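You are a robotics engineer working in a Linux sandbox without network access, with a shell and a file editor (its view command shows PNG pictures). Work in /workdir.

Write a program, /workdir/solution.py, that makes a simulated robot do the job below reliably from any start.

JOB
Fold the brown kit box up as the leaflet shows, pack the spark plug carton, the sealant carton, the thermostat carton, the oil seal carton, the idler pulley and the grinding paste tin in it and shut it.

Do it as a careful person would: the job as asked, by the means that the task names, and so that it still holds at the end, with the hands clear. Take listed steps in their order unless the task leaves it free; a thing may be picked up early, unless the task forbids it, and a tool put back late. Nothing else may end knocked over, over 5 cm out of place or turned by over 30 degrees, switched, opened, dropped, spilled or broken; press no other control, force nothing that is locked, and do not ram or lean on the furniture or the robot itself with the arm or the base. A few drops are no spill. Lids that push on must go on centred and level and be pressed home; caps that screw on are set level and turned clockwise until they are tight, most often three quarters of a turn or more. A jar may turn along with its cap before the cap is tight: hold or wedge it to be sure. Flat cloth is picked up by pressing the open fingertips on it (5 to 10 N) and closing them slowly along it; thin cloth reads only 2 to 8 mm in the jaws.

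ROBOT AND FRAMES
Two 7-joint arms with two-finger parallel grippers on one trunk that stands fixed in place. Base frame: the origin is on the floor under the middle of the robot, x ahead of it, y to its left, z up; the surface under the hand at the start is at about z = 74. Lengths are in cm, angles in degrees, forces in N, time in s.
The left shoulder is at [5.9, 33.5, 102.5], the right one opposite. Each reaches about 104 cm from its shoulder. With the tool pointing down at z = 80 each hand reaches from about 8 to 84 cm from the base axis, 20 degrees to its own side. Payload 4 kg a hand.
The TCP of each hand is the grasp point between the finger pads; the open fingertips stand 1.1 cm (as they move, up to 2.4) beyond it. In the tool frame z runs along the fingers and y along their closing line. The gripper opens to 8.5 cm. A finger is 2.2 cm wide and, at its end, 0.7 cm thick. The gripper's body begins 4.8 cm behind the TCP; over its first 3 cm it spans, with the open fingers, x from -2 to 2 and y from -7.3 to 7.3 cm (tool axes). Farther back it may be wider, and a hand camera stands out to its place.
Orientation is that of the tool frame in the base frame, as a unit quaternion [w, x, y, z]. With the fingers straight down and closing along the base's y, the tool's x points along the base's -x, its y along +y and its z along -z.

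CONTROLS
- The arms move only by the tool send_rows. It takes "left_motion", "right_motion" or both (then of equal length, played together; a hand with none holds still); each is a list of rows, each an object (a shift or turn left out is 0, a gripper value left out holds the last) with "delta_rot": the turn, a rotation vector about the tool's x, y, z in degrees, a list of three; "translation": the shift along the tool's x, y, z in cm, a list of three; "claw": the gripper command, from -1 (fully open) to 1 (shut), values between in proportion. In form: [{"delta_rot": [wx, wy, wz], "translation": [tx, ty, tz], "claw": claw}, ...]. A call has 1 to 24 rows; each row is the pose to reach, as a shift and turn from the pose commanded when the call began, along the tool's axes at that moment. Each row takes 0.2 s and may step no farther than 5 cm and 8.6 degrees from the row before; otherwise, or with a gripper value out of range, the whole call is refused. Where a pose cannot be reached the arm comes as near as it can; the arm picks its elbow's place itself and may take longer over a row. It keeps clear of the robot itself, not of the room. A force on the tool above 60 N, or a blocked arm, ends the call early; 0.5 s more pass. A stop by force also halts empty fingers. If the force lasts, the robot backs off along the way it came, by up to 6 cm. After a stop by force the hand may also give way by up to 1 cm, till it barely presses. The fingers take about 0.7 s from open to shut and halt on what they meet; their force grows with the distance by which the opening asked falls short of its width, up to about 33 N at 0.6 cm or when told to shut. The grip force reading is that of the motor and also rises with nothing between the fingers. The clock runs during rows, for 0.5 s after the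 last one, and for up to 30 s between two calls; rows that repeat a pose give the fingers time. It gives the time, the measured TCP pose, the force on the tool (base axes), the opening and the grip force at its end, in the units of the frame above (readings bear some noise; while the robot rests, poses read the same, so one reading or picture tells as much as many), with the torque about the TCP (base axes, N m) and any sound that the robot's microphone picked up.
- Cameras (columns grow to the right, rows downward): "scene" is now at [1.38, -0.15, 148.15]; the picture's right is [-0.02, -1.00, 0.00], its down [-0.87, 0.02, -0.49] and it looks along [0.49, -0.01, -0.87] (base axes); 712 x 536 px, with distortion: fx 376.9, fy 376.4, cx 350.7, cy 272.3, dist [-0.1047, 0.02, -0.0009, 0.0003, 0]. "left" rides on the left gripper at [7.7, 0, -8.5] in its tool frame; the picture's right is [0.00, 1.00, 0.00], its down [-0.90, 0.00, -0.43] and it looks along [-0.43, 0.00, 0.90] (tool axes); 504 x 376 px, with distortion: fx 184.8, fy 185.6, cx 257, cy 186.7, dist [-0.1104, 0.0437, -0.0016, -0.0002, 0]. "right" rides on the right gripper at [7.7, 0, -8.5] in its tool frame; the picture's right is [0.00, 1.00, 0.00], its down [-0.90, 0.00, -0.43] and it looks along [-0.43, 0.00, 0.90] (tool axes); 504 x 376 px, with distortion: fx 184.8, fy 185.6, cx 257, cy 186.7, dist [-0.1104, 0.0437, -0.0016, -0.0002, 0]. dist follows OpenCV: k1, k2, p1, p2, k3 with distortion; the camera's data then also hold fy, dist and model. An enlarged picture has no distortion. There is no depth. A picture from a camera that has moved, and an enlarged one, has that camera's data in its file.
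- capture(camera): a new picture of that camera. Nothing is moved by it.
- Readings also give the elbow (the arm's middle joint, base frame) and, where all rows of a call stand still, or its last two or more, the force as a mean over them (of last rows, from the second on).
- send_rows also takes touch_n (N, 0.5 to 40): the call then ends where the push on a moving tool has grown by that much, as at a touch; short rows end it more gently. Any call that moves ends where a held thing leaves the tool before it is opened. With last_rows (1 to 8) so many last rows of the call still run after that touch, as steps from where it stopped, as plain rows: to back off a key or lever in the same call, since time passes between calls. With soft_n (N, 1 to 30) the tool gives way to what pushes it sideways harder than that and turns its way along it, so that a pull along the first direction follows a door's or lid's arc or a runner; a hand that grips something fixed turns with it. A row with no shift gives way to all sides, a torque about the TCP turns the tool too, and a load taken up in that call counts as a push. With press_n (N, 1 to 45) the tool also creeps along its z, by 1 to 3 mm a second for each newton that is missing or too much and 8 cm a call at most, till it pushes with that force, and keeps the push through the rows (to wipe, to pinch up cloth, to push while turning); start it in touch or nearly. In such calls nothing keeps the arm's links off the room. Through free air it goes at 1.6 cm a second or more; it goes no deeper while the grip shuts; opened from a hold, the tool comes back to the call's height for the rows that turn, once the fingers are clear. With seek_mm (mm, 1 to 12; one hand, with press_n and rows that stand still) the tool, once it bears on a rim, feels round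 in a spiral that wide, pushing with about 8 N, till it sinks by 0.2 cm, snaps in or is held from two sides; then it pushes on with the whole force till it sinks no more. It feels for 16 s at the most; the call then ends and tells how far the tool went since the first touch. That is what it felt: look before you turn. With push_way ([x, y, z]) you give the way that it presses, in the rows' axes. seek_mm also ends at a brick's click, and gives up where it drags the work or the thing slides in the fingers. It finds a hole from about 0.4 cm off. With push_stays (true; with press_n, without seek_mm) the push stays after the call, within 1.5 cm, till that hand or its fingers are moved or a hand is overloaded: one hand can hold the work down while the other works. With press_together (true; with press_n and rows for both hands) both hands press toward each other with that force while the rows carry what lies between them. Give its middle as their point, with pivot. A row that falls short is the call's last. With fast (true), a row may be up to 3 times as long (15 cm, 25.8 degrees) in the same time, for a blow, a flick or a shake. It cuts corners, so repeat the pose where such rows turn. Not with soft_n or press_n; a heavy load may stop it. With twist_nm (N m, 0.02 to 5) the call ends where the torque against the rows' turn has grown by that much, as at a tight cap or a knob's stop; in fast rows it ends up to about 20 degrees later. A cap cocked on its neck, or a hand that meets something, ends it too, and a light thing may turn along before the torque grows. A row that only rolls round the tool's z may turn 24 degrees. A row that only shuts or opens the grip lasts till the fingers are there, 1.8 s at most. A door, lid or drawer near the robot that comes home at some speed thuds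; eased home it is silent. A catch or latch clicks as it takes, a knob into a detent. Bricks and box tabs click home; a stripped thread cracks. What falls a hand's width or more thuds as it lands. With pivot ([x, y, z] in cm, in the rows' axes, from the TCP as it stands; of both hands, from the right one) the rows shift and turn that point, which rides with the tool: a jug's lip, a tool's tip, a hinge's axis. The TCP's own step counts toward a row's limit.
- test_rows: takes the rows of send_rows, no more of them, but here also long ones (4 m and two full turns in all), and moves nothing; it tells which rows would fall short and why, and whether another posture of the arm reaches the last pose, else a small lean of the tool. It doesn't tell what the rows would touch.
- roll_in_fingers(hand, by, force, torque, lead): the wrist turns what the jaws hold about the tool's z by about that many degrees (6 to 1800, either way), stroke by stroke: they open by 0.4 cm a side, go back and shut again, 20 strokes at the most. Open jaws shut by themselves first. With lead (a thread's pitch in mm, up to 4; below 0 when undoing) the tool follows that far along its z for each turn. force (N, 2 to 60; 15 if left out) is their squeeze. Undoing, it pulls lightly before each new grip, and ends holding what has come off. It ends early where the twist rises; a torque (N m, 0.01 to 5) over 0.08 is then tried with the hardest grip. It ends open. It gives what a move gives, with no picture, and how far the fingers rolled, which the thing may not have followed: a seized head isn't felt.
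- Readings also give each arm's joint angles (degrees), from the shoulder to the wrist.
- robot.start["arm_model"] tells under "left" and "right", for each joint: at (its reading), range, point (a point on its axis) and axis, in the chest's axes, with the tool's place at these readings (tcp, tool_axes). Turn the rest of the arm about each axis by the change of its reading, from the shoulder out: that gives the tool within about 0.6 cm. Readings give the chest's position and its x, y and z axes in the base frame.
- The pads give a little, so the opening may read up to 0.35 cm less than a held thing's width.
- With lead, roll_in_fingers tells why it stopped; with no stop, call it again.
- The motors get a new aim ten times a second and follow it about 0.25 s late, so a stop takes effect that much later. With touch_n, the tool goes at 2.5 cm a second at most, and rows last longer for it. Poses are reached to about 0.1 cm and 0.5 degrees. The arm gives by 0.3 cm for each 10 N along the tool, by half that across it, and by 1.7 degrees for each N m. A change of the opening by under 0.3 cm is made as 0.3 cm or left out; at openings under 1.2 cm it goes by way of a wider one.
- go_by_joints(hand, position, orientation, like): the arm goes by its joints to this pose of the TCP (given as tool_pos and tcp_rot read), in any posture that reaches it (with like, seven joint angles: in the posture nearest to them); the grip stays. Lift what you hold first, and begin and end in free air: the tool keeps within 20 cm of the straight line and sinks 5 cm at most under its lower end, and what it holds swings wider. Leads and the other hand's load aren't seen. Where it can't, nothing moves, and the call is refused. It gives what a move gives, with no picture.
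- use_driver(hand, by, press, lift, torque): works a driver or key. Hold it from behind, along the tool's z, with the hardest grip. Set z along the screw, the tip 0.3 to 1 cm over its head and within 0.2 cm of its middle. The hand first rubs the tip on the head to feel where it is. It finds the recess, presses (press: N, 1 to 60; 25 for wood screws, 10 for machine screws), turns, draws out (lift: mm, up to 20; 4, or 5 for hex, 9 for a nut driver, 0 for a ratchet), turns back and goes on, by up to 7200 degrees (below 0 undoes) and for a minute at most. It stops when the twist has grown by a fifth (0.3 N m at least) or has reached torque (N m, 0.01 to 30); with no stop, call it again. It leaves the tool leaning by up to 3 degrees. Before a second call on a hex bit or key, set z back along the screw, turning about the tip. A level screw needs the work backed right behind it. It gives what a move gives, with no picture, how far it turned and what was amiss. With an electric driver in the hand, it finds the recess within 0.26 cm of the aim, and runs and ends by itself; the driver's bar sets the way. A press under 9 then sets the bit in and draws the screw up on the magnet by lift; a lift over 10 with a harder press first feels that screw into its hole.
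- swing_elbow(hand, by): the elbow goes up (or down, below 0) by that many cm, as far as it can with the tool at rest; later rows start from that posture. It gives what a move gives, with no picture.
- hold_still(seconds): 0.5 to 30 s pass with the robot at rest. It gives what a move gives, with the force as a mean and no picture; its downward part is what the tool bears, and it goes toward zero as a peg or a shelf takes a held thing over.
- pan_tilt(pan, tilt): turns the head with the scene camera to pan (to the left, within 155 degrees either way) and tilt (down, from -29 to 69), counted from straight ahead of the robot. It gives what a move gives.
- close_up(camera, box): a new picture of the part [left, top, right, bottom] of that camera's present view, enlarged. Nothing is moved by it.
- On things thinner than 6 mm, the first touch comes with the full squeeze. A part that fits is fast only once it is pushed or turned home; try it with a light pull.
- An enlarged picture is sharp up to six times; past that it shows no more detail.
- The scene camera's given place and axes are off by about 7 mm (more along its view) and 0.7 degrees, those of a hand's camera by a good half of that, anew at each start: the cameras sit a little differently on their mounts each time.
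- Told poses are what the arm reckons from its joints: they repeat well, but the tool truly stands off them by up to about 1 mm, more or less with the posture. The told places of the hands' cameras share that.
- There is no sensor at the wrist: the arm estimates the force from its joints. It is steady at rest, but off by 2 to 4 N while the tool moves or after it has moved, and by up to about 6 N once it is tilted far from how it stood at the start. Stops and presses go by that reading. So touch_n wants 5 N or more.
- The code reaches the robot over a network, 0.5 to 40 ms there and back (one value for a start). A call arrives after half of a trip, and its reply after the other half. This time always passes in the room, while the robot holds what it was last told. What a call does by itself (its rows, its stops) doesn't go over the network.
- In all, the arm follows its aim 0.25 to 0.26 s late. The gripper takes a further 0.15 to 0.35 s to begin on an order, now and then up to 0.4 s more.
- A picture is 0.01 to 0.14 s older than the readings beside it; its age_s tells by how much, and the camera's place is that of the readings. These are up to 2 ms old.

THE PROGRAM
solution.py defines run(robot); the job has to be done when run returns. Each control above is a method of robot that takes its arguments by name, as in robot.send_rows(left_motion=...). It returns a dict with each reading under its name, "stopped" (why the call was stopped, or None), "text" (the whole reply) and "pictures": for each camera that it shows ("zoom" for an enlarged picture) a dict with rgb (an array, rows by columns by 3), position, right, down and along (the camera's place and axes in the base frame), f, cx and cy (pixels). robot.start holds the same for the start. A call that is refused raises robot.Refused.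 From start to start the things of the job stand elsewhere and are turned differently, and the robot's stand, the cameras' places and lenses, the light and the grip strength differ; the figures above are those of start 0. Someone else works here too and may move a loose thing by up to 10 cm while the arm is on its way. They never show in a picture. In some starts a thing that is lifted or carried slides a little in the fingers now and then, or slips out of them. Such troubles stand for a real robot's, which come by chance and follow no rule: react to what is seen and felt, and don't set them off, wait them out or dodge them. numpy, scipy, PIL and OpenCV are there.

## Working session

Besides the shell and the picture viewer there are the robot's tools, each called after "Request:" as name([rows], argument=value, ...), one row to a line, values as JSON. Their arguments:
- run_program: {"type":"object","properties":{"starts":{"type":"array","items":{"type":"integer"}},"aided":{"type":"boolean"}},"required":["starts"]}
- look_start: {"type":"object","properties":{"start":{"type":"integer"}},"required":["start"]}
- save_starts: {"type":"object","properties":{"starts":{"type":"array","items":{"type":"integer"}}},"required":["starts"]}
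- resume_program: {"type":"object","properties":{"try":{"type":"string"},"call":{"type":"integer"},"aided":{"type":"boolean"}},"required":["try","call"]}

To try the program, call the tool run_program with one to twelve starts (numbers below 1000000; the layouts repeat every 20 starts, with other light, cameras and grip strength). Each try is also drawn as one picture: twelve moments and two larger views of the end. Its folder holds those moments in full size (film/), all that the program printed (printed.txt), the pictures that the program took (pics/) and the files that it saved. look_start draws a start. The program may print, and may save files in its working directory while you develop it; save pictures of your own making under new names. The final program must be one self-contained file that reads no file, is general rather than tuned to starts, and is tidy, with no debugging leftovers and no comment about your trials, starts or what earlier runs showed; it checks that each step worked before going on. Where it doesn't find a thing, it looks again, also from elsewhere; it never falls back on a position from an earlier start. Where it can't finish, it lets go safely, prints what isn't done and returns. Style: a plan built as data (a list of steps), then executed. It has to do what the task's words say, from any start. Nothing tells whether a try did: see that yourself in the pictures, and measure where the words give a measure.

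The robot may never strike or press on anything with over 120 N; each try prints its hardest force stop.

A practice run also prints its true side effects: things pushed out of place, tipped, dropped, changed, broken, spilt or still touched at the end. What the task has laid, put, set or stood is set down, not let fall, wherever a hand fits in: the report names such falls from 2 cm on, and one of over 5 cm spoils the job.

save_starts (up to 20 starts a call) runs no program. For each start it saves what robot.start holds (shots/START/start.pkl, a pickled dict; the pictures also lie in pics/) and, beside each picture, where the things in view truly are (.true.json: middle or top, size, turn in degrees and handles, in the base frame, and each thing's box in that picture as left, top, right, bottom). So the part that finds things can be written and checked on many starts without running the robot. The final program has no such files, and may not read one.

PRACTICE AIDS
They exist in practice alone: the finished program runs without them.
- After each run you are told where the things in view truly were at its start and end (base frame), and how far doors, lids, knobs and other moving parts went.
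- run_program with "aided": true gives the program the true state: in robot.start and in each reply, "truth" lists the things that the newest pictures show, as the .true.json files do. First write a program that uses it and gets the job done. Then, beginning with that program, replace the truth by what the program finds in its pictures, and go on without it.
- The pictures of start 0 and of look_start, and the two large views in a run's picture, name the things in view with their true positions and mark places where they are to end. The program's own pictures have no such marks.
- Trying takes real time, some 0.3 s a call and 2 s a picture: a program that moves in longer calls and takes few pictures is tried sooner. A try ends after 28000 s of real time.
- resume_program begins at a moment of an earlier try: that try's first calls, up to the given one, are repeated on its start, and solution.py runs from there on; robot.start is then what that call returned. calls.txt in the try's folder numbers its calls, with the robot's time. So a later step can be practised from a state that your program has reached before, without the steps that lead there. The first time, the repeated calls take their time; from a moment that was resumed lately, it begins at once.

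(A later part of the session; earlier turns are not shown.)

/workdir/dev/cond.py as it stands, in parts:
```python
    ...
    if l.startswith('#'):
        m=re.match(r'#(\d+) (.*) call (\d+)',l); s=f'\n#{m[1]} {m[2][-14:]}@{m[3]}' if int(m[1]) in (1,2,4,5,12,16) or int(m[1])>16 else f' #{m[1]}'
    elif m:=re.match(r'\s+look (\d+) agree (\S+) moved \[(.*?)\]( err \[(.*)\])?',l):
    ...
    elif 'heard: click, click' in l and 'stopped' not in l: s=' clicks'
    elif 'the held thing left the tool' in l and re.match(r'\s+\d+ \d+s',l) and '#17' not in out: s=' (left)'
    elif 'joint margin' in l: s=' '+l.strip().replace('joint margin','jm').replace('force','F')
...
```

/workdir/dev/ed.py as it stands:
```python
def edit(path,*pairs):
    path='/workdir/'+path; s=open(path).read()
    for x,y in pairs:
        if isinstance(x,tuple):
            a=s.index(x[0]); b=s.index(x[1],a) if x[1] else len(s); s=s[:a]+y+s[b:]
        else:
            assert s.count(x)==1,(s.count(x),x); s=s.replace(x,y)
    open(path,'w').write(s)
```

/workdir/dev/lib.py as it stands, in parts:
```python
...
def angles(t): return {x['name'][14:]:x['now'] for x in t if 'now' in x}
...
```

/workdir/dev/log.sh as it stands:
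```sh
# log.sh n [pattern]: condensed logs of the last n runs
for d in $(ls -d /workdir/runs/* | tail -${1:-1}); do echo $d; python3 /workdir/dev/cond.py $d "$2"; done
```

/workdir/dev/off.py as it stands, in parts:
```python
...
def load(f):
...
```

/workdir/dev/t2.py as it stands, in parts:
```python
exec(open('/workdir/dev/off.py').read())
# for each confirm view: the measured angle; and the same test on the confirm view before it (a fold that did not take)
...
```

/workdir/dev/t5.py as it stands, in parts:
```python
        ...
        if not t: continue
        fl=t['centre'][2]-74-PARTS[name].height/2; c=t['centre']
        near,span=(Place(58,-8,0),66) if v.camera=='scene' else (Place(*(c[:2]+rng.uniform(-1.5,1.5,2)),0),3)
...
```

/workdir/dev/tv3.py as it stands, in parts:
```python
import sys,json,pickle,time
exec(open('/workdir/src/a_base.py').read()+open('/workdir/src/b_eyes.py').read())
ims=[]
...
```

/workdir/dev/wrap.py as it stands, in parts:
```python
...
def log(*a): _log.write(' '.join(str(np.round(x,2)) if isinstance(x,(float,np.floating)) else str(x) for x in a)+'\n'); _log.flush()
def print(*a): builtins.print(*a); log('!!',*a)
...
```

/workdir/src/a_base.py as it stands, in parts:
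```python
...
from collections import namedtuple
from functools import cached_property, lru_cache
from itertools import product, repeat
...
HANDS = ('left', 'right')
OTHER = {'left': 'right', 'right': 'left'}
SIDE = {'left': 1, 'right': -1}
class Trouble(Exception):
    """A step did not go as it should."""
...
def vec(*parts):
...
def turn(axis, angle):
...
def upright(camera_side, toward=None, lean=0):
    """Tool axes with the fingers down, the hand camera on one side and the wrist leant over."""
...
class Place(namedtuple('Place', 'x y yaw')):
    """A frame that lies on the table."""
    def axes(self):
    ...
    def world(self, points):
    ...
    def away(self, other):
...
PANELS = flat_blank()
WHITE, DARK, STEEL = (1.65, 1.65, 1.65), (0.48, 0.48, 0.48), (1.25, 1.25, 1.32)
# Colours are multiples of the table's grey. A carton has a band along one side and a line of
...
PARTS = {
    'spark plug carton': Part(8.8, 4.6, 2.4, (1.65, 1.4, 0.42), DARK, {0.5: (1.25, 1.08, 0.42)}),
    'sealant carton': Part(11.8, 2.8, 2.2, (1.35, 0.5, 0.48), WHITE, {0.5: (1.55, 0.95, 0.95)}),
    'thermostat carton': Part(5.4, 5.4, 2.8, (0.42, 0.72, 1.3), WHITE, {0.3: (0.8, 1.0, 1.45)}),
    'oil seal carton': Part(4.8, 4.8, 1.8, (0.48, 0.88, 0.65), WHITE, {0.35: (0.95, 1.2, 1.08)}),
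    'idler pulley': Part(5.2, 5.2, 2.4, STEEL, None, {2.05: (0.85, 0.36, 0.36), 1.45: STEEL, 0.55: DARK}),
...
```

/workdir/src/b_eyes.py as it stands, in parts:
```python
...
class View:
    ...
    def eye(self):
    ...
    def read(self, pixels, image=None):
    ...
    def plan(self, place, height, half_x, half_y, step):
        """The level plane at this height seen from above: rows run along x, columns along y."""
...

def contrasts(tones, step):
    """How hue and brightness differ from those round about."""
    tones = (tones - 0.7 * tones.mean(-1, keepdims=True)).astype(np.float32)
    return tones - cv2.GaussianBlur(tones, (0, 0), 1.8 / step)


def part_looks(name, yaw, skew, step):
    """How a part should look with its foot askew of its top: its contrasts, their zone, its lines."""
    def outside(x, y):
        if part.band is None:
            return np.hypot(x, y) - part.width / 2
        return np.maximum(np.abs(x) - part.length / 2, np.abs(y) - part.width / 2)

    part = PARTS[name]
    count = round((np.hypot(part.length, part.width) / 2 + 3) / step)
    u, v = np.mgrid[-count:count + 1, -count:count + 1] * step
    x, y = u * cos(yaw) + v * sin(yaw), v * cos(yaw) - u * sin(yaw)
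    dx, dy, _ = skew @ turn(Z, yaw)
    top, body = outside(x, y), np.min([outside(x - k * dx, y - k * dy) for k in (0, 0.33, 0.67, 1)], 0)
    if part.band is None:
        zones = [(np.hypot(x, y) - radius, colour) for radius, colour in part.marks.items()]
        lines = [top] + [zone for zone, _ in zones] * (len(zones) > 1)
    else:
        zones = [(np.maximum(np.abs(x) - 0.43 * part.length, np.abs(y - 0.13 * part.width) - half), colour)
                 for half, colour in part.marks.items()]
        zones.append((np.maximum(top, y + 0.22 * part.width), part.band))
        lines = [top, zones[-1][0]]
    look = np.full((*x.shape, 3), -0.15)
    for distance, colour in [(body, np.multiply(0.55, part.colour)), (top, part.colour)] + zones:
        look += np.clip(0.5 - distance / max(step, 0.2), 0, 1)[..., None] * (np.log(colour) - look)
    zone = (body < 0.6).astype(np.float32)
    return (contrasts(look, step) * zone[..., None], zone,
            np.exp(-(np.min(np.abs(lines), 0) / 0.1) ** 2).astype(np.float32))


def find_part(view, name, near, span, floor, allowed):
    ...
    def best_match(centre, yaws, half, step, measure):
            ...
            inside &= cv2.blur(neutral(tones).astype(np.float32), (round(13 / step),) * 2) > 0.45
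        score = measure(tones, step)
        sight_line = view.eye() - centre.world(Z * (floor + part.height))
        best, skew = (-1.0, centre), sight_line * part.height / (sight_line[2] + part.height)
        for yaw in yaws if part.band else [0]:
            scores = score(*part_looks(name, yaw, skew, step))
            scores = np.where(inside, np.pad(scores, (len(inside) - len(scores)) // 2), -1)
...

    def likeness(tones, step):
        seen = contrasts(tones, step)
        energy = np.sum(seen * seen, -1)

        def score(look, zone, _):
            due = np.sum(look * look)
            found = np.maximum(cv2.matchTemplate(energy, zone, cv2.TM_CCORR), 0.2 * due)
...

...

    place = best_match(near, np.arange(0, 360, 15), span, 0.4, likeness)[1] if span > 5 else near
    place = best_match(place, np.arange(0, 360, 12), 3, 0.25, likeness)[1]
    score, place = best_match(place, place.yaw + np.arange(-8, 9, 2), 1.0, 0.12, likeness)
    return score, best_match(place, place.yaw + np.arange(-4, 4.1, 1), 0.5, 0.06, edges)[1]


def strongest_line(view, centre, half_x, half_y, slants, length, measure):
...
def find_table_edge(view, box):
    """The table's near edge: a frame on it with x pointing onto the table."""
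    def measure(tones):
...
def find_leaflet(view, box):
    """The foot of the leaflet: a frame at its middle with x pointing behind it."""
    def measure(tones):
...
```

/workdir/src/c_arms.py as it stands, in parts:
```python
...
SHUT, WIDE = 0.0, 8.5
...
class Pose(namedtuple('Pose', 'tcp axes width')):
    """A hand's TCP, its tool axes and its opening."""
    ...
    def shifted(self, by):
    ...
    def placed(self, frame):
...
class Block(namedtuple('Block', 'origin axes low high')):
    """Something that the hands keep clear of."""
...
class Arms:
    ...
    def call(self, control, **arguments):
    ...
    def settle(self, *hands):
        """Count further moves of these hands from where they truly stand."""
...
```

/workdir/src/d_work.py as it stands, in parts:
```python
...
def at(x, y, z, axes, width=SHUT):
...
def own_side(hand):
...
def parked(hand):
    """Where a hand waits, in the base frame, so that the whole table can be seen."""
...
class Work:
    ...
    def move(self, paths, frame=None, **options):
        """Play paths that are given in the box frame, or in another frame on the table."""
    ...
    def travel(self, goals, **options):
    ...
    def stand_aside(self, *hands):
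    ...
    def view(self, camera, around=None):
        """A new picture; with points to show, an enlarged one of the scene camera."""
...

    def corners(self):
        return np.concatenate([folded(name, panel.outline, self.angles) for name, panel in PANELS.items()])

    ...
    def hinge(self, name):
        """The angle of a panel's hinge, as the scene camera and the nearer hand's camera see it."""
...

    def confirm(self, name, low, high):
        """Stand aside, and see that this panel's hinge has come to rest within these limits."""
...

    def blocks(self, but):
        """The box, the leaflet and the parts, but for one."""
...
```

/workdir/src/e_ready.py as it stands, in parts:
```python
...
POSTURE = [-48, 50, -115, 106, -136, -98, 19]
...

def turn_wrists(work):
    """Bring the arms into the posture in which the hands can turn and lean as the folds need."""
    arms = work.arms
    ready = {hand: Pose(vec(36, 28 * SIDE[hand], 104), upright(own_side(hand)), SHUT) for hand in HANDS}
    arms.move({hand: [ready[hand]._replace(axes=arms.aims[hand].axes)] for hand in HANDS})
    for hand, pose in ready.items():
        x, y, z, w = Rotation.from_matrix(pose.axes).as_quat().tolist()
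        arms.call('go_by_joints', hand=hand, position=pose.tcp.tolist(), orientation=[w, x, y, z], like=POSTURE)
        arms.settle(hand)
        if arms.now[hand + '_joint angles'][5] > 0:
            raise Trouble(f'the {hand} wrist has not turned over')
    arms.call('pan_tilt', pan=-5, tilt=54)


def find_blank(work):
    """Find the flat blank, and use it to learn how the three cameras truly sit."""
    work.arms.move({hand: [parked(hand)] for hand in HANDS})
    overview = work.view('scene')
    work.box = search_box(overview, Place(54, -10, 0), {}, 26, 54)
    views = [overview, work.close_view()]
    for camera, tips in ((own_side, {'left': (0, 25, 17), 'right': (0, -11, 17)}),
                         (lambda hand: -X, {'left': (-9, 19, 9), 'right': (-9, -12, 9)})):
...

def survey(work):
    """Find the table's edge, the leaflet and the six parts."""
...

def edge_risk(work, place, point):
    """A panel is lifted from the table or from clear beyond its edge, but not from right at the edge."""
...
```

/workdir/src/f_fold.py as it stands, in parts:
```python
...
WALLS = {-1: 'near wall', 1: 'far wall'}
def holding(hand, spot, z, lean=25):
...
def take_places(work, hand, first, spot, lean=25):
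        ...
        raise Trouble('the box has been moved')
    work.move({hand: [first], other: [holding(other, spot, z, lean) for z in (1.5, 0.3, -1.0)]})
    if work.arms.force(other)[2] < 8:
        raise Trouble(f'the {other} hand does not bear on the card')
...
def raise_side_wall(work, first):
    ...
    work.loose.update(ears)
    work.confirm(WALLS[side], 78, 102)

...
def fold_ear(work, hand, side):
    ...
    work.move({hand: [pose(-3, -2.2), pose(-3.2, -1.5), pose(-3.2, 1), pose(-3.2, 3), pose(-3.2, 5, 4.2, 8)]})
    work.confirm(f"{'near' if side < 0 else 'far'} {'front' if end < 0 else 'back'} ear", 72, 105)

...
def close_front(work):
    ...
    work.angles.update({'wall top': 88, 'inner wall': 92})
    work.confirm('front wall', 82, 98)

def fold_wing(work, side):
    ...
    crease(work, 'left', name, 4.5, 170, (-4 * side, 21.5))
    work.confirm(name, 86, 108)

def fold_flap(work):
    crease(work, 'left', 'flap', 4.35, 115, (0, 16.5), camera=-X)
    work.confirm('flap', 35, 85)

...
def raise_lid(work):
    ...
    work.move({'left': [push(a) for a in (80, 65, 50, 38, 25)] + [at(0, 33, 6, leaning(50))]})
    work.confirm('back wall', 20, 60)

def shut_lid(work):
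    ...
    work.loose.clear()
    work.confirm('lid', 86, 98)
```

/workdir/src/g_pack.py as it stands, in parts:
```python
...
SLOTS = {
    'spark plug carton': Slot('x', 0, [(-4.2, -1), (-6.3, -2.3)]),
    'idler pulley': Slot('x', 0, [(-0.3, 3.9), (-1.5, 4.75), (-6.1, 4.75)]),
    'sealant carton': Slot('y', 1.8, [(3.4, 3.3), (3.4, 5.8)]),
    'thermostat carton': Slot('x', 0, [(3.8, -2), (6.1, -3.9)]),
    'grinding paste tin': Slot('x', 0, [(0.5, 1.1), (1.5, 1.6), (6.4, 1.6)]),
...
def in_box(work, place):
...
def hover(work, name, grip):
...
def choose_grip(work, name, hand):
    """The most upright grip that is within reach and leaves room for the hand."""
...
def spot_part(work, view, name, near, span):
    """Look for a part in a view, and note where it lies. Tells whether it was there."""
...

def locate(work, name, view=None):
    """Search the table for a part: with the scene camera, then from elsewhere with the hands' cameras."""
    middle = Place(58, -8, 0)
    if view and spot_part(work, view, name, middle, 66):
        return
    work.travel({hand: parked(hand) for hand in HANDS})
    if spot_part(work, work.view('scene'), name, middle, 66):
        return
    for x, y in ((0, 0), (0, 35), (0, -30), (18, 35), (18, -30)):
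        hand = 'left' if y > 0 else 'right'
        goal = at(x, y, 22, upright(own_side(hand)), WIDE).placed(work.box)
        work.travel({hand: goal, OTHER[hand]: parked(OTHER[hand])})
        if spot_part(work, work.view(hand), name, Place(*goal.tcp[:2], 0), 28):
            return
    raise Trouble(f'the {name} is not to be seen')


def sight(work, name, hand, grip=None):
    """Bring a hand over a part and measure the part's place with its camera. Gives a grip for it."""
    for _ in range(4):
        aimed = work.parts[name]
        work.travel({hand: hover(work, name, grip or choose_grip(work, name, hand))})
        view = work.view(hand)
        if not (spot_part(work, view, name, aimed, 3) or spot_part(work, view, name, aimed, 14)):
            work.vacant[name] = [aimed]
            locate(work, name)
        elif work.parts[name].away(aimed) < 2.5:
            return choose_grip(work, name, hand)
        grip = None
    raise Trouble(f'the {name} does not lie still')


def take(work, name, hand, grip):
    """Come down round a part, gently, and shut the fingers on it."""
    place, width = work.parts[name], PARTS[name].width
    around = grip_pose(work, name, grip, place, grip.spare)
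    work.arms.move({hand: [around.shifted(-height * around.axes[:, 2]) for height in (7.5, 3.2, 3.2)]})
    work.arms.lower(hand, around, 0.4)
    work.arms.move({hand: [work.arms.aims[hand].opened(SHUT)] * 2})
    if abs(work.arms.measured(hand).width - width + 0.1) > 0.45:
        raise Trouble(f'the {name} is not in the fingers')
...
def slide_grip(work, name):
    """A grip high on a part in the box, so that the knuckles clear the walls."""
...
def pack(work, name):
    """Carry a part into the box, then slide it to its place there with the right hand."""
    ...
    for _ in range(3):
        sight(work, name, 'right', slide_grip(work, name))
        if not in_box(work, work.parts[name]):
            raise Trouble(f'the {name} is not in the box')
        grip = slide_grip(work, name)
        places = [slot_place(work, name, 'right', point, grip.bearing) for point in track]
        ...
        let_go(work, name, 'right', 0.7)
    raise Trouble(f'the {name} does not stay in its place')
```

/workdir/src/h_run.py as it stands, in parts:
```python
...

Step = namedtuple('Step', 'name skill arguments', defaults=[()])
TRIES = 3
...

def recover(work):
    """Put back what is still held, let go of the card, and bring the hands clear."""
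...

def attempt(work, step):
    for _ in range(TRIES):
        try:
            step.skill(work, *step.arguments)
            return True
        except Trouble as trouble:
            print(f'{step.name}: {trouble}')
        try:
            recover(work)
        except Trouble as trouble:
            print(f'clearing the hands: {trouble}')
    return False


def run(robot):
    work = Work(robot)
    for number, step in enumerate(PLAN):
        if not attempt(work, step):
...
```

```bash
cd /workdir; cat > /tmp/crop.py <<'E'
exec(open('/workdir/dev/off.py').read())
ims=[]
for a in sys.argv[2:]:
    r,k,n=a.split(':'); v=load(f'/workdir/runs/{r}/view{int(k):03}.pkl'); name=[x for x in PARTS if x.startswith(n)][0]; t=v.d['truth'][name]; c=t['centre']
    tones,_=v.plan(Place(c[0],c[1],0),c[2]-74+PARTS[name].height/2,8,8,0.05)
    im=np.clip(np.exp(tones)-6,0,255).astype(np.uint8)[...,::-1].copy(); cv2.putText(im,a[-16:],(3,12),0,0.45,(0,255,255),1); ims.append(im)
while len(ims)%4: ims.append(ims[0]*0)
cv2.imwrite(sys.argv[1],np.vstack([np.hstack(ims[i:i+4]) for i in range(0,len(ims),4)]))
E
python3 /tmp/crop.py /tmp/a.png 059_start100:42:spark 059_start100:45:spark 059_start105:44:spark 059_start102:60:therm 059_start100:53:seal 059_start100:49:idler 059_start100:61:grind 059_start100:64:oil
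```

```text
(no output)
```

View /tmp/a.png

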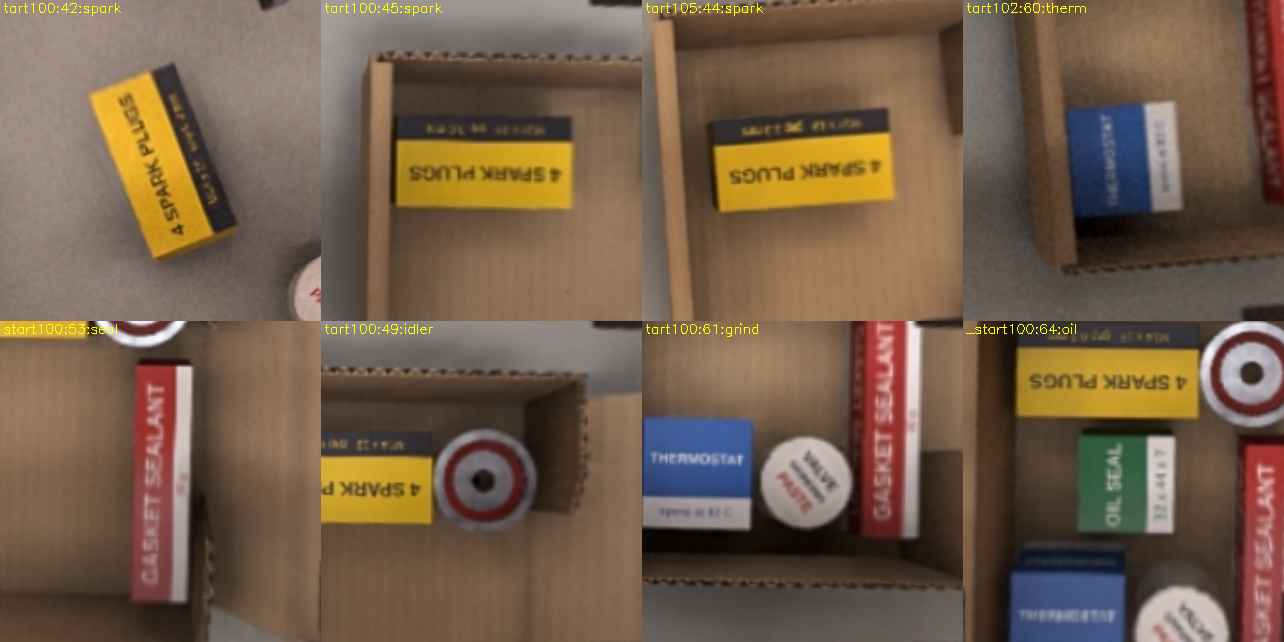

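```bash
cd /workdir; python3 - <<'E'
import sys; sys.path.insert(0,'dev')
from ed import edit
edit('src/b_eyes.py',
("""    tones = (tones - 0.7 * tones.mean(-1, keepdims=True)).astype(np.float32)
""","""    grey = tones.mean(-1, keepdims=True)
    hue = tones - grey
    hue /= np.maximum(np.linalg.norm(hue, axis=-1, keepdims=True) / SAT, 1)
    tones = (hue + LUM * grey).astype(np.float32)
"""),
("def contrasts(","SAT,LUM,GROUND=9,0.3,(1.0,0.8,0.58)\ndef contrasts("),
("def part_looks(name, yaw, skew, step):","def part_looks(name, yaw, skew, step, ground):"),
("look = np.full((*x.shape, 3), -0.15)","look = np.full((*x.shape, 3), np.log(ground) - 0.15)"),
("part_looks(name, yaw, skew, step))","part_looks(name, yaw, skew, step, GROUND if floor > 0.1 else 1))"),
("        score = measure(tones, step)\n","        score = measure(tones - view.table, step)\n"))
E
cat > dev/t6.py <<'E'
exec(open('/workdir/dev/off.py').read())
items=[]
for run in sorted(r for p in sys.argv[1:] for r in glob.glob('/workdir/runs/'+p)):
    for l in open(run+'/log.txt'):
        m=re.match(r'\s+part (\d+) (.{7})',l)
        if not m: continue
        v=load(f'{run}/view{int(m[1]):03}.pkl'); name=[n for n in PARTS if n.startswith(m[2])][0]; t=v.d['truth'].get(name)
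        if t and v.camera!='scene' and not ('102' in run and int(m[1])>=60): items.append((v,name,t))
v,name,t=items[2]; c=t['centre']; print(np.exp(np.median(v.plan(Place(*v.d['box']),0.3,3,3,0.2)[0].reshape(-1,3),0)-v.table))
def sc(v,name,c,yaw,fl):
    part=PARTS[name]; step=0.12; size=2+np.hypot(part.length,part.width)/2+3.1
    tones,points=v.plan(Place(*c[:2],0),fl+part.height,size,size,step); seen=contrasts(tones-v.table,step); energy=np.sum(seen*seen,-1)
    s=v.eye()-vec(c[0],c[1],74+fl+part.height); skew=s*part.height/(s[2]+part.height)
    look,zone,_=part_looks(name,yaw,skew,step,GROUND if fl>0.1 else 1); due=np.sum(look*look)
    return (cv2.matchTemplate(seen,look,cv2.TM_CCORR)/np.sqrt(np.maximum(cv2.matchTemplate(energy,zone,cv2.TM_CCORR),0.2*due)*due)).max()
for SAT,LUM,GROUND in [(9,.3,(1,1,1)),(9,.3,(1,.8,.58)),(.5,.3,(1,.8,.58)),(.5,.5,(1,.8,.58)),(.5,.7,(1,.8,.58)),(.35,.4,(1,.8,.58)),(9,.6,(1,.8,.58))]:
    R={}
    for v,name,t in items:
        c=t['centre']; fl=c[2]-74-PARTS[name].height/2
        a=sc(v,name,c,t['yaw'],fl); b=max(sc(v,name,c,t['yaw']+k,fl) for k in ((180,) if PARTS[name].length>PARTS[name].width else (90,180,270))) if PARTS[name].band else 0
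        R.setdefault((name[:3],fl>0.1),[]).append((a,a-b))
    print(SAT,LUM,GROUND[2],' '.join(f"{k[0]}{'B' if k[1] else 'T'} {np.min(x,0)[0]:.2f}/{np.min(x,0)[1]:.2f}" for k,x in sorted(R.items())))
E
python3 dev/t6.py '059*'
```

```text
[1.09 0.92 0.74]
9 0.3 1 griT 0.79/0.79 griB 0.58/0.58 idlT 0.85/0.85 idlB 0.56/0.56 oilT 0.88/0.24 oilB 0.65/0.21 seaT 0.77/0.11 seaB 0.65/0.12 spaT 0.81/0.04 spaB 0.77/0.01 theT 0.80/0.13 theB 0.65/0.01
9 0.3 0.58 griT 0.79/0.79 griB 0.53/0.53 idlT 0.85/0.85 idlB 0.60/0.60 oilT 0.88/0.24 oilB 0.74/0.20 seaT 0.77/0.11 seaB 0.77/0.35 spaT 0.81/0.04 spaB 0.78/0.04 theT 0.80/0.13 theB 0.67/0.07
0.5 0.3 0.58 griT 0.79/0.79 griB 0.56/0.56 idlT 0.86/0.86 idlB 0.68/0.68 oilT 0.88/0.24 oilB 0.75/0.22 seaT 0.77/0.20 seaB 0.79/0.25 spaT 0.76/0.08 spaB 0.64/0.15 theT 0.78/0.20 theB 0.65/0.11
0.5 0.5 0.58 griT 0.81/0.81 griB 0.64/0.64 idlT 0.86/0.86 idlB 0.68/0.68 oilT 0.89/0.33 oilB 0.78/0.26 seaT 0.78/0.31 seaB 0.79/0.19 spaT 0.78/0.14 spaB 0.60/0.13 theT 0.78/0.28 theB 0.61/0.17
0.5 0.7 0.58 griT 0.82/0.82 griB 0.67/0.67 idlT 0.87/0.87 idlB 0.68/0.68 oilT 0.89/0.38 oilB 0.80/0.28 seaT 0.77/0.22 seaB 0.79/0.16 spaT 0.79/0.19 spaB 0.59/0.11 theT 0.78/0.34 theB 0.60/0.25
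0.35 0.4 0.58 griT 0.80/0.80 griB 0.63/0.63 idlT 0.86/0.86 idlB 0.68/0.68 oilT 0.89/0.33 oilB 0.78/0.25 seaT 0.77/0.30 seaB 0.79/0.17 spaT 0.75/0.16 spaB 0.58/0.16 theT 0.78/0.30 theB 0.61/0.19
9 0.6 0.58 griT 0.81/0.81 griB 0.64/0.64 idlT 0.85/0.85 idlB 0.64/0.64 oilT 0.89/0.36 oilB 0.79/0.26 seaT 0.74/0.26 seaB 0.78/0.25 spaT 0.81/0.08 spaB 0.72/0.05 theT 0.79/0.24 theB 0.61/0.14
```

```bash
cd /workdir; sed -i 's/^for SAT,LUM,GROUND in .*/for SAT,LUM,GROUND in [(s,l,(1.09,.92,.74)) for s,l in ((9,.3),(.7,.5),(.5,.4),(.5,.5),(.5,.7),(.6,.6))]:/' dev/t6.py; python3 dev/t6.py '059*'; cat dev/t4.py
```

```text
[1.09 0.92 0.74]
9 0.3 0.74 griT 0.79/0.79 griB 0.56/0.56 idlT 0.85/0.85 idlB 0.60/0.60 oilT 0.88/0.24 oilB 0.73/0.21 seaT 0.77/0.11 seaB 0.75/0.26 spaT 0.81/0.04 spaB 0.78/0.03 theT 0.80/0.13 theB 0.66/0.04
0.7 0.5 0.74 griT 0.81/0.81 griB 0.65/0.65 idlT 0.85/0.85 idlB 0.69/0.69 oilT 0.89/0.33 oilB 0.77/0.26 seaT 0.78/0.26 seaB 0.75/0.25 spaT 0.80/0.10 spaB 0.67/0.09 theT 0.79/0.22 theB 0.61/0.08
0.5 0.4 0.74 griT 0.80/0.80 griB 0.64/0.64 idlT 0.86/0.86 idlB 0.69/0.69 oilT 0.88/0.29 oilB 0.76/0.26 seaT 0.78/0.28 seaB 0.77/0.22 spaT 0.77/0.11 spaB 0.63/0.15 theT 0.78/0.25 theB 0.61/0.10
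0.5 0.5 0.74 griT 0.81/0.81 griB 0.67/0.67 idlT 0.86/0.86 idlB 0.69/0.69 oilT 0.89/0.33 oilB 0.77/0.27 seaT 0.78/0.31 seaB 0.76/0.18 spaT 0.78/0.14 spaB 0.61/0.15 theT 0.78/0.28 theB 0.59/0.12
0.5 0.7 0.74 griT 0.82/0.82 griB 0.70/0.70 idlT 0.87/0.87 idlB 0.68/0.68 oilT 0.89/0.38 oilB 0.78/0.28 seaT 0.77/0.22 seaB 0.76/0.14 spaT 0.79/0.19 spaB 0.60/0.16 theT 0.78/0.34 theB 0.57/0.18
0.6 0.6 0.74 griT 0.81/0.81 griB 0.68/0.68 idlT 0.86/0.86 idlB 0.68/0.68 oilT 0.89/0.36 oilB 0.78/0.27 seaT 0.78/0.29 seaB 0.76/0.19 spaT 0.79/0.15 spaB 0.63/0.13 theT 0.78/0.28 theB 0.58/0.12
exec(open('/workdir/dev/off.py').read())
import json
R={n:[] for n in PARTS}; ok=lambda p: True
t0=time.time()
for n in range(20):
    s=pickle.load(open(f'/workdir/shots/{n}/start.pkl','rb')); T={t['name']:t for t in json.load(open(f'/workdir/shots/{n}/pics/000_scene.true.json'))['things']}
    v=View(s['pictures']['scene'],'scene',np.zeros(6)); out=[]
    for name in PARTS:
        sc,p=find_part(v,name,Place(58,-8,0),66,0,ok); t=T.get(name)
        e=t and np.hypot(p.x-t['centre'][0],p.y-t['centre'][1])
        sc2=t and find_part(v,name,Place(58,-8,0),66,0,lambda q: np.hypot(q[...,0]-t['centre'][0],q[...,1]-t['centre'][1])>9)
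        out.append(f"{name[:5]} {sc:.2f} "+(f"{e:4.1f} {wrapped(p.yaw-t['yaw']) if PARTS[name].band else 0:4.0f} [{sc2[0]:.2f}]" if t else ' not seen       '))
    print(n,' | '.join(out))
print(time.time()-t0)
```

```bash
cd /workdir; cp src/b_eyes.py /tmp/b.bak; sed -i 's/^SAT,LUM,GROUND=.*/SAT,LUM,GROUND=0.55,0.5,(1.09,0.92,0.74)/' src/b_eyes.py; python3 dev/t4.py | cut -c1-190
```

```text
0 spark 0.86  1.3    1 [0.44] | seala 0.72  1.2    0 [0.47] | therm 0.77  0.9    0 [0.33] | oil s 0.87  0.8    0 [0.52] | idler 0.71  0.9    0 [0.21] | grind 0.83  1.4    0 [0.55]
1 spark 0.83  0.6    0 [0.39] | seala 0.87  0.6    0 [0.57] | therm 0.87  0.7    0 [0.44] | oil s 0.85  0.5   -1 [0.63] | idler 0.20 50.7    0 [0.20] | grind 0.85  0.6    0 [0.57]
2 spark 0.81  1.1   -1 [0.42] | seala 0.33 83.3    5 [0.33] | therm 0.86  1.6   -1 [0.41] | oil s 0.84  1.6   -2 [0.31] | idler 0.66  1.7    0 [0.21] | grind 0.85  1.2    0 [0.52]
3 spark 0.81  0.8    1 [0.39] | seala 0.80  0.9    0 [0.39] | therm 0.62 14.3   89 [0.62] | oil s 0.86  0.8    0 [0.37] | idler 0.65  0.8    0 [0.31] | grind 0.84  0.9    0 [0.56]
4 spark 0.44 10.9 -171 [0.44] | seala 0.78  1.2    0 [0.36] | therm 0.83  0.4    1 [0.54] | oil s 0.84  0.5    1 [0.36] | idler 0.63  0.3    0 [0.17] | grind 0.56 47.2    0 [0.56]
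5 spark 0.78  2.8    0 [0.44] | seala 0.59 34.5    9 [0.59] | therm 0.87  3.5    0 [0.56] | oil s 0.86  3.4    0 [0.35] | idler 0.60  3.8    0 [0.31] | grind 0.80  2.5    0 [0.56]
6 spark 0.40 51.8  -81 [0.40] | seala 0.74  1.9    0 [0.60] | therm 0.82  1.8    0 [0.52] | oil s 0.81  1.8    0 [0.54] | idler 0.50  1.9    0 [0.24] | grind 0.77  1.5    0 [0.56]
7 spark 0.79  1.4   -2 [0.39] | seala 0.85  1.6   -2 [0.37] | therm 0.78  2.7   -1 [0.42] | oil s 0.79  3.0    1 [0.51] | idler 0.65  3.1    0 [0.21] | grind 0.84  1.4    0 [0.58]
8 spark 0.71  1.1    1 [0.45] | seala 0.53 23.0  -24 [0.53] | therm 0.87  1.8    0 [0.41] | oil s 0.87  1.9    1 [0.68] | idler 0.32  1.7    0 [0.31] | grind 0.82  1.0    0 [0.54]
9 spark 0.79  0.4    0 [0.39] | seala 0.57 15.6    8 [0.57] | therm 0.86  1.9    0 [0.54] | oil s 0.85  2.1   -1 [0.59] | idler 0.65  2.1    0 [0.29] | grind 0.81  0.3    0 [0.53]
10 spark 0.82  0.9    0 [0.44] | seala 0.54 38.9  -12 [0.54] | therm 0.87  0.2    1 [0.48] | oil s 0.88  0.1    0 [0.35] | idler 0.66  0.2    0 [0.26] | grind 0.85  1.1    0 [0.57]
11 spark 0.76  1.1   -1 [0.37] | seala 0.33 90.4  156 [0.33] | therm 0.87  1.0   -1 [0.36] | oil s 0.85  1.2   -1 [0.69] | idler 0.78  0.8    0 [0.22] | grind 0.76  1.5    0 [0.57]
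12 spark 0.38 44.1   56 [0.38] | seala 0.84  0.8   -1 [0.31] | therm 0.88  1.3    0 [0.33] | oil s 0.89  1.2    1 [0.35] | idler 0.74  1.0    0 [0.24] | grind 0.84  0.8    0 [0.57]
13 spark 0.83  0.2   -1 [0.41] | seala 0.33 91.7  -98 [0.33] | therm 0.85  0.6    0 [0.59] | oil s 0.86  0.5   -1 [0.51] | idler 0.67  0.8    0 [0.23] | grind 0.86  0.3    0 [0.51]
14 spark 0.82  2.1    0 [0.43] | seala 0.72  3.2    0 [0.32] | therm 0.85  2.3    1 [0.50] | oil s 0.86  2.3    0 [0.55] | idler 0.55  2.8    0 [0.17] | grind 0.84  3.0    0 [0.54]
15 spark 0.38 49.9  -32 [0.38] | seala 0.51 20.0   35 [0.51] | therm 0.62  1.0    0 [0.58] | oil s 0.53 55.9 -178 [0.53] | idler 0.66  1.2    0 [0.20] | grind 0.82  1.4    0 [0.57]
16 spark 0.83  1.9    0 [0.44] | seala 0.77  2.2    0 [0.56] | therm 0.85  1.8    1 [0.46] | oil s 0.87  1.7    0 [0.53] | idler 0.69  2.0    0 [0.23] | grind 0.84  1.8    0 [0.55]
17 spark 0.82  1.8    0 [0.44] | seala 0.49 49.6   10 [0.49] | therm 0.85  0.5    0 [0.57] | oil s 0.85  0.8    0 [0.54] | idler 0.19 77.1    0 [0.19] | grind 0.84  2.1    0 [0.58]
18 spark 0.65  3.2    0 [0.44] | seala 0.59  9.2   66 [0.59] | therm 0.83  2.3    1 [0.58] | oil s 0.85  2.3    0 [0.58] | idler 0.16 85.1    0 [0.16] | grind 0.78  3.0    0 [0.54]
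19 spark 0.85  0.8    0 [0.39] | seala 0.83  0.7    0 [0.55] | therm 0.85  0.5    0 [0.39] | oil s 0.83  0.6    0 [0.38] | idler 0.66  0.6    0 [0.19] | grind 0.75  0.7    0 [0.48]
197.3886342048645
```

```bash
cd /workdir; python3 - <<'E'
import sys; sys.path.insert(0,'dev')
from ed import edit
edit('src/a_base.py',
("WHITE, DARK, STEEL = (1.65, 1.65, 1.65), (0.48, 0.48, 0.48), (1.25, 1.25, 1.32)",
 "WHITE, DARK, STEEL, BROWN = (1.65, 1.65, 1.65), (0.48, 0.48, 0.48), (1.25, 1.25, 1.32), (1.09, 0.92, 0.74)"))
edit('src/b_eyes.py',
(("SAT,LUM,GROUND=","def part_looks"),'''def contrasts(tones, step, by_hue):
    """How hue and brightness differ from those round about. Hue finds a part, brightness shapes it."""
    grey = tones.mean(-1, keepdims=True)
    hue = tones - grey
    if not by_hue:
        hue /= np.maximum(np.linalg.norm(hue, axis=-1, keepdims=True) / 0.5, 1)
    tones = (hue + (0.3 if by_hue else 0.6) * grey).astype(np.float32)
    return tones - cv2.GaussianBlur(tones, (0, 0), 1.8 / step)


'''),
('"""How a part should look with its foot askew of its top: its contrasts, their zone, its lines."""','"""How a part should look with its foot askew of its top: its tones, their zone, its lines."""'),
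("""    zone = (body < 0.6).astype(np.float32)
    return (contrasts(look, step) * zone[..., None], zone,
            np.exp(-(np.min(np.abs(lines), 0) / 0.1) ** 2).astype(np.float32))
""","""    return look, (body < 0.6).astype(np.float32), np.exp(-(np.min(np.abs(lines), 0) / 0.1) ** 2).astype(np.float32)
"""),
("GROUND if floor > 0.1 else 1","BROWN if floor else 1"),
("""    def likeness(tones, step):
        seen = contrasts(tones, step)
        energy = np.sum(seen * seen, -1)

        def score(look, zone, _):
""","""    def likeness(tones, step, by_hue=True):
        seen = contrasts(tones, step, by_hue)
        energy = np.sum(seen * seen, -1)

        def score(look, zone, _):
            look = contrasts(look, step, by_hue) * zone[..., None]
"""),
("""    place = best_match(place, np.arange(0, 360, 12), 3, 0.25, likeness)[1]
    score, place = best_match(place, place.yaw + np.arange(-8, 9, 2), 1.0, 0.12, likeness)
""","""    place = best_match(place, np.arange(0, 360, 12), 3, 0.25, likeness)[1]
    yaws = place.yaw + np.add.outer(range(0, 360, 90), (-8, -4, 0, 4, 8)).ravel()
    place = best_match(place, yaws, 2.2, 0.15, partial(likeness, by_hue=False))[1]
    score, place = best_match(place, place.yaw + np.arange(-4, 5, 2), 0.4, 0.12, likeness)
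"""))
edit('src/a_base.py',("cached_property, lru_cache","cached_property, lru_cache, partial"))
edit('src/d_work.py',
(("    def confirm(","    def blocks("),'''    def confirm(self, name, rest, slack):
        """Stand aside, and see that this panel's hinge has come to rest near an angle. Gives its angle."""
        self.stand_aside(*HANDS)
        self.angles[name] = rest
        self.loose.add(name)
        seen = self.hinge(name)
        if abs(seen - rest) > slack:
            self.angles[name] = seen
            raise Trouble(f'the {name} stands at {seen:.0f} degrees')
        self.loose.discard(name)
        return seen

'''))
edit('src/e_ready.py',
(("def turn_wrists","    overview = work.view"),'''def turn_wrists(work):
    """Bring each arm that is not in it into the posture in which the hand can turn and lean freely."""
    arms = work.arms
    ready = {hand: Pose(vec(36, 28 * SIDE[hand], 104), upright(own_side(hand)), SHUT)
             for hand in HANDS if arms.now[hand + '_joint angles'][5] > 0}
    for hand, pose in ready.items():
        high = arms.aims[hand].shifted(Z * (pose.tcp - arms.aims[hand].tcp))
        arms.move({hand: [high, pose._replace(axes=high.axes)]})
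    for hand, pose in ready.items():
        x, y, z, w = Rotation.from_matrix(pose.axes).as_quat().tolist()
        arms.call('go_by_joints', hand=hand, position=pose.tcp.tolist(), orientation=[w, x, y, z], like=POSTURE)
        arms.settle(hand)
        if arms.now[hand + '_joint angles'][5] > 0:
            raise Trouble(f'the {hand} wrist has not turned over')


def find_blank(work):
    """Find the flat blank, and use it to learn how the three cameras truly sit."""
    work.arms.call('pan_tilt', pan=-5, tilt=54)
    work.arms.move({hand: [parked(hand)] for hand in HANDS})
'''),
(("def survey(work)","def edge_risk"),'''def find_surroundings(work):
    """Find the table's edge and the leaflet."""
    view = work.survey()
    work.edge = find_table_edge(view, work.box)[1]
    work.leaflet = find_leaflet(view, work.box)[1]
    slope = work.leaflet.axes() @ turn(Y, 27)
    work.arms.leaflet = Block(work.leaflet.world(0 * Z), slope, (0, -21.5, 0), (6, 21.5, 31))


def find_things(work):
    """See where the box and the six parts lie now."""
    view = work.survey()
    work.look()
    for name in PARTS:
        locate(work, name, view)


'''))
edit('src/d_work.py',
("    def corners(self):",'''    def survey(self):
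        """A view of the whole table."""
        self.travel({hand: parked(hand) for hand in HANDS})
        return self.view('scene')

    def corners(self):'''))
edit('src/f_fold.py',
("""    work.move({hand: [first], other: [holding(other, spot, z, lean) for z in (1.5, 0.3, -1.0)]})
""","""    work.move({hand: [first], other: [holding(other, spot, 1.5, lean)]}, step=2.0, touch_n=14)
    work.move({other: [holding(other, spot, z, lean) for z in (0.3, -1.0)]})
"""),
("work.confirm(WALLS[side], 78, 102)","work.confirm(WALLS[side], 89, 12)"),
("""ear", 72, 105)""","""ear", 88, 25)"""),
("work.confirm('front wall', 82, 98)","work.confirm('front wall', 90, 9)"),
("work.confirm(name, 86, 108)","work.confirm(name, 93, 11)"),
("work.confirm('flap', 35, 85)","work.angles['flap'] = work.confirm('flap', 64, 25)"),
("work.confirm('back wall', 20, 60)","work.angles['back wall'] = work.confirm('back wall', 38, 20)"),
("work.confirm('lid', 86, 98)","work.confirm('lid', 92, 6)"))
edit('src/g_pack.py',
(("def locate(","def take("),'''def locate(work, name, view=None):
    """Search the table for a part: with the scene camera, then from elsewhere with the hands' cameras."""
    if spot_part(work, view or work.survey(), name, Place(58, -8, 0), 66):
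        return
    for x, y in ((0, 0), (0, 35), (0, -30), (18, 35), (18, -30)):
        hand = 'left' if y > 0 else 'right'
        goal = at(x, y, 22, upright(own_side(hand)), WIDE).placed(work.box)
        work.travel({hand: goal, OTHER[hand]: parked(OTHER[hand])})
        if spot_part(work, work.view(hand), name, Place(*goal.tcp[:2], 0), 28):
            return
    raise Trouble(f'the {name} is not to be seen')


def sight(work, name, hand, grip=None):
    """Bring a hand over a part and measure the part's place with its camera. Gives a grip for it."""
    for _ in range(4):
        aimed = work.parts[name]
        work.travel({hand: hover(work, name, grip or choose_grip(work, name, hand))})
        view = work.view(hand)
        if not (spot_part(work, view, name, aimed, 3) or spot_part(work, view, name, aimed, 14)):
            work.vacant[name] = [aimed]
            locate(work, name)
        elif work.parts[name].away(aimed) < 2.5:
            return choose_grip(work, name, hand)
        grip = None
    raise Trouble(f'the {name} does not lie still')


def look_inside(work, *names):
    """Measure the places of parts in the box, from where no wall hides them."""
    work.travel({'right': at(0, 5, 11, upright(-Y), WIDE).placed(work.box)})
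    view = work.view('right')
    for name in names:
        if not (spot_part(work, view, name, work.parts[name], 3) or spot_part(work, view, name, work.box, 12)):
            locate(work, name)
        if not in_box(work, work.parts[name]):
            raise Trouble(f'the {name} is not in the box')


'''),
("""        sight(work, name, 'right', slide_grip(work, name))
        if not in_box(work, work.parts[name]):
            raise Trouble(f'the {name} is not in the box')
""","""        look_inside(work, name)
"""),
("""    work.arms.move({hand: [around.shifted(-height * around.axes[:, 2]) for height in (7.5, 3.2, 3.2)]})
""","""    work.arms.move({hand: [around.shifted(-height * around.axes[:, 2]) for height in (8.5, 3.2, 3.2)]})
"""),
("""    raise Trouble(f'the {name} does not stay in its place')
""","""    raise Trouble(f'the {name} does not stay in its place')


def check_contents(work):
    look_inside(work, *SLOTS)
    work.stand_aside('right')


def pack_the_rest(work):
    for name in SLOTS:
        if not in_box(work, work.parts[name]):
            pack(work, name)
"""))
edit('src/h_run.py',
(("Step = namedtuple","def recover"),'''# A step that fails is tried again after its repairs.
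Step = namedtuple('Step', 'name skill arguments repairs', defaults=[(), ()])
TRIES = 4
FAULTS = (Trouble, ValueError, IndexError, cv2.error)
PLAN_ANEW = (find_things, choose_station, clear_the_way)
BRING_BACK = (find_things, clear_the_way, move_blank)
PLAN = [
    Step('find the blank', find_blank),
    Step('find the table edge and the leaflet', find_surroundings),
    Step('find the parts', find_things),
    Step('choose where to fold', choose_station),
    Step('clear the way', clear_the_way),
    Step('raise the first side wall', raise_side_wall, (True,), PLAN_ANEW),
    Step('find the parts again', find_things),
    Step('clear the way again', clear_the_way),
    Step('move the blank', move_blank, (), (find_things, clear_the_way)),
    Step('raise the second side wall', raise_side_wall, (False,), BRING_BACK),
    Step('fold the far front ear in', fold_ear, ('right', 1), BRING_BACK),
    Step('fold the near front ear in', fold_ear, ('right', -1), BRING_BACK),
    Step('fold the far back ear in', fold_ear, ('left', 1), BRING_BACK),
    Step('fold the near back ear in', fold_ear, ('left', -1), BRING_BACK),
    Step('roll the front wall over the ears', close_front, (), BRING_BACK),
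    Step('fold the near wing', fold_wing, (-1,), BRING_BACK),
    Step('fold the far wing', fold_wing, (1,), BRING_BACK),
    Step('fold the flap', fold_flap, (), BRING_BACK),
    Step('raise the lid', raise_lid, (), BRING_BACK),
    *(Step(f'pack the {name}', pack, (name,)) for name in SLOTS),
    Step('see that all is packed', check_contents, (), (pack_the_rest,)),
    Step('shut the lid', shut_lid)]


'''),
(("def attempt","def run"),'''def attempt(work, step):
    for repairs in [()] + [step.repairs] * (TRIES - 1):
        try:
            for skill in (turn_wrists, *repairs):
                skill(work)
            step.skill(work, *step.arguments)
            return True
        except FAULTS as fault:
            print(f'{step.name}: {fault}')
        try:
            recover(work)
        except FAULTS as fault:
            print(f'clearing the hands: {fault}')
    return False


'''))
edit('dev/cond.py',("int(m[1]) in (1,2,4,5,12,16) or int(m[1])>16","int(m[1]) in (0,2,4,5,14,18) or int(m[1])>18"),("'#17' not in out","'#19' not in out"))
E
python3 dev/t5.py '059*' 2>&1 | awk '{print $1,$2,$3,$4,$6,$7,$8,$9,$10,$11,$12,$NF}' | awk 'NR%1==0' | grep -v "start101" | cut -c8- | column -c 200
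```

```text
bash: column: command not found
```

```bash
cd /workdir; sed -i "s/fl=t\['centre'\]\[2\]-74-PARTS\[name\].height\/2; c/fl=0.3*(t['centre'][2]-74-PARTS[name].height\/2>0.1); c/" dev/t5.py; python3 dev/t5.py '059*' > /tmp/o.txt 2>&1; python3 - <<'E'
import re,numpy as np
R={}
for l in open('/tmp/o.txt'):
    m=re.match(r'(\S+) (\d+) (\w+) (.{7}) (\S+) \[(\S+)\] \[(.*?)\] (\S*) floor (\S+) (\S+)s',l)
    if not m: print(l); continue
    e=np.hypot(*map(float,m[7].split()))
    if e>0.4 and m[3]!='scene' or (m[8] and abs(float(m[8]))>3): print(l.strip())
    R.setdefault((m[4],m[3]=='scene',m[9]),[]).append((float(m[5]),float(m[6]),e,float(m[10])))
for k,x in sorted(R.items()): x=np.array(x); print(k,x[:,0].min(),x[:,1].max(),x[:,2].max().round(2),x[:,3].max())
E
```

```text
9_start100 57 right thermos 0.64 [0.10] [ 0.67 -0.05] 0 floor 0.3 0.2s
9_start102 62 right thermos 0.53 [0.27] [ 0.12 -3.97] -179 floor 0.3 0.2s
9_start105 62 right thermos 0.65 [0.16] [0.55 0.06] -1 floor 0.3 0.2s
('grindin', False, '0.0') 0.78 0.46 0.16 0.0
('grindin', False, '0.3') 0.55 0.48 0.2 0.0
('grindin', True, '0.0') 0.76 0.54 1.19 0.1
('idler p', False, '0.0') 0.85 0.14 0.18 0.0
('idler p', False, '0.3') 0.59 0.16 0.19 0.0
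('idler p', True, '0.0') 0.62 0.39 1.36 0.1
('oil sea', False, '0.0') 0.87 0.33 0.12 0.2
('oil sea', False, '0.3') 0.73 0.32 0.23 0.2
('oil sea', True, '0.0') 0.81 0.5 1.14 0.6
('sealant', False, '0.0') 0.75 0.48 0.29 0.4
('sealant', False, '0.3') 0.74 0.4 0.17 0.3
('sealant', True, '0.0') 0.68 0.43 1.32 0.8
('spark p', False, '0.0') 0.81 0.32 0.29 0.3
('spark p', False, '0.3') 0.77 0.3 0.14 0.3
('spark p', True, '0.0') 0.65 0.34 1.36 0.7
('thermos', False, '0.0') 0.8 0.33 0.15 0.2
('thermos', False, '0.3') 0.53 0.28 3.97 0.2
('thermos', True, '0.0') 0.74 0.35 1.2 0.6
```

```bash
cd /workdir; python3 dev/mk.py "save=1"; df -h /workdir | tail -1; du -sh runs
```

```text
/dev/vda        252G  2.2G   79G   3% /
713M	runs
```

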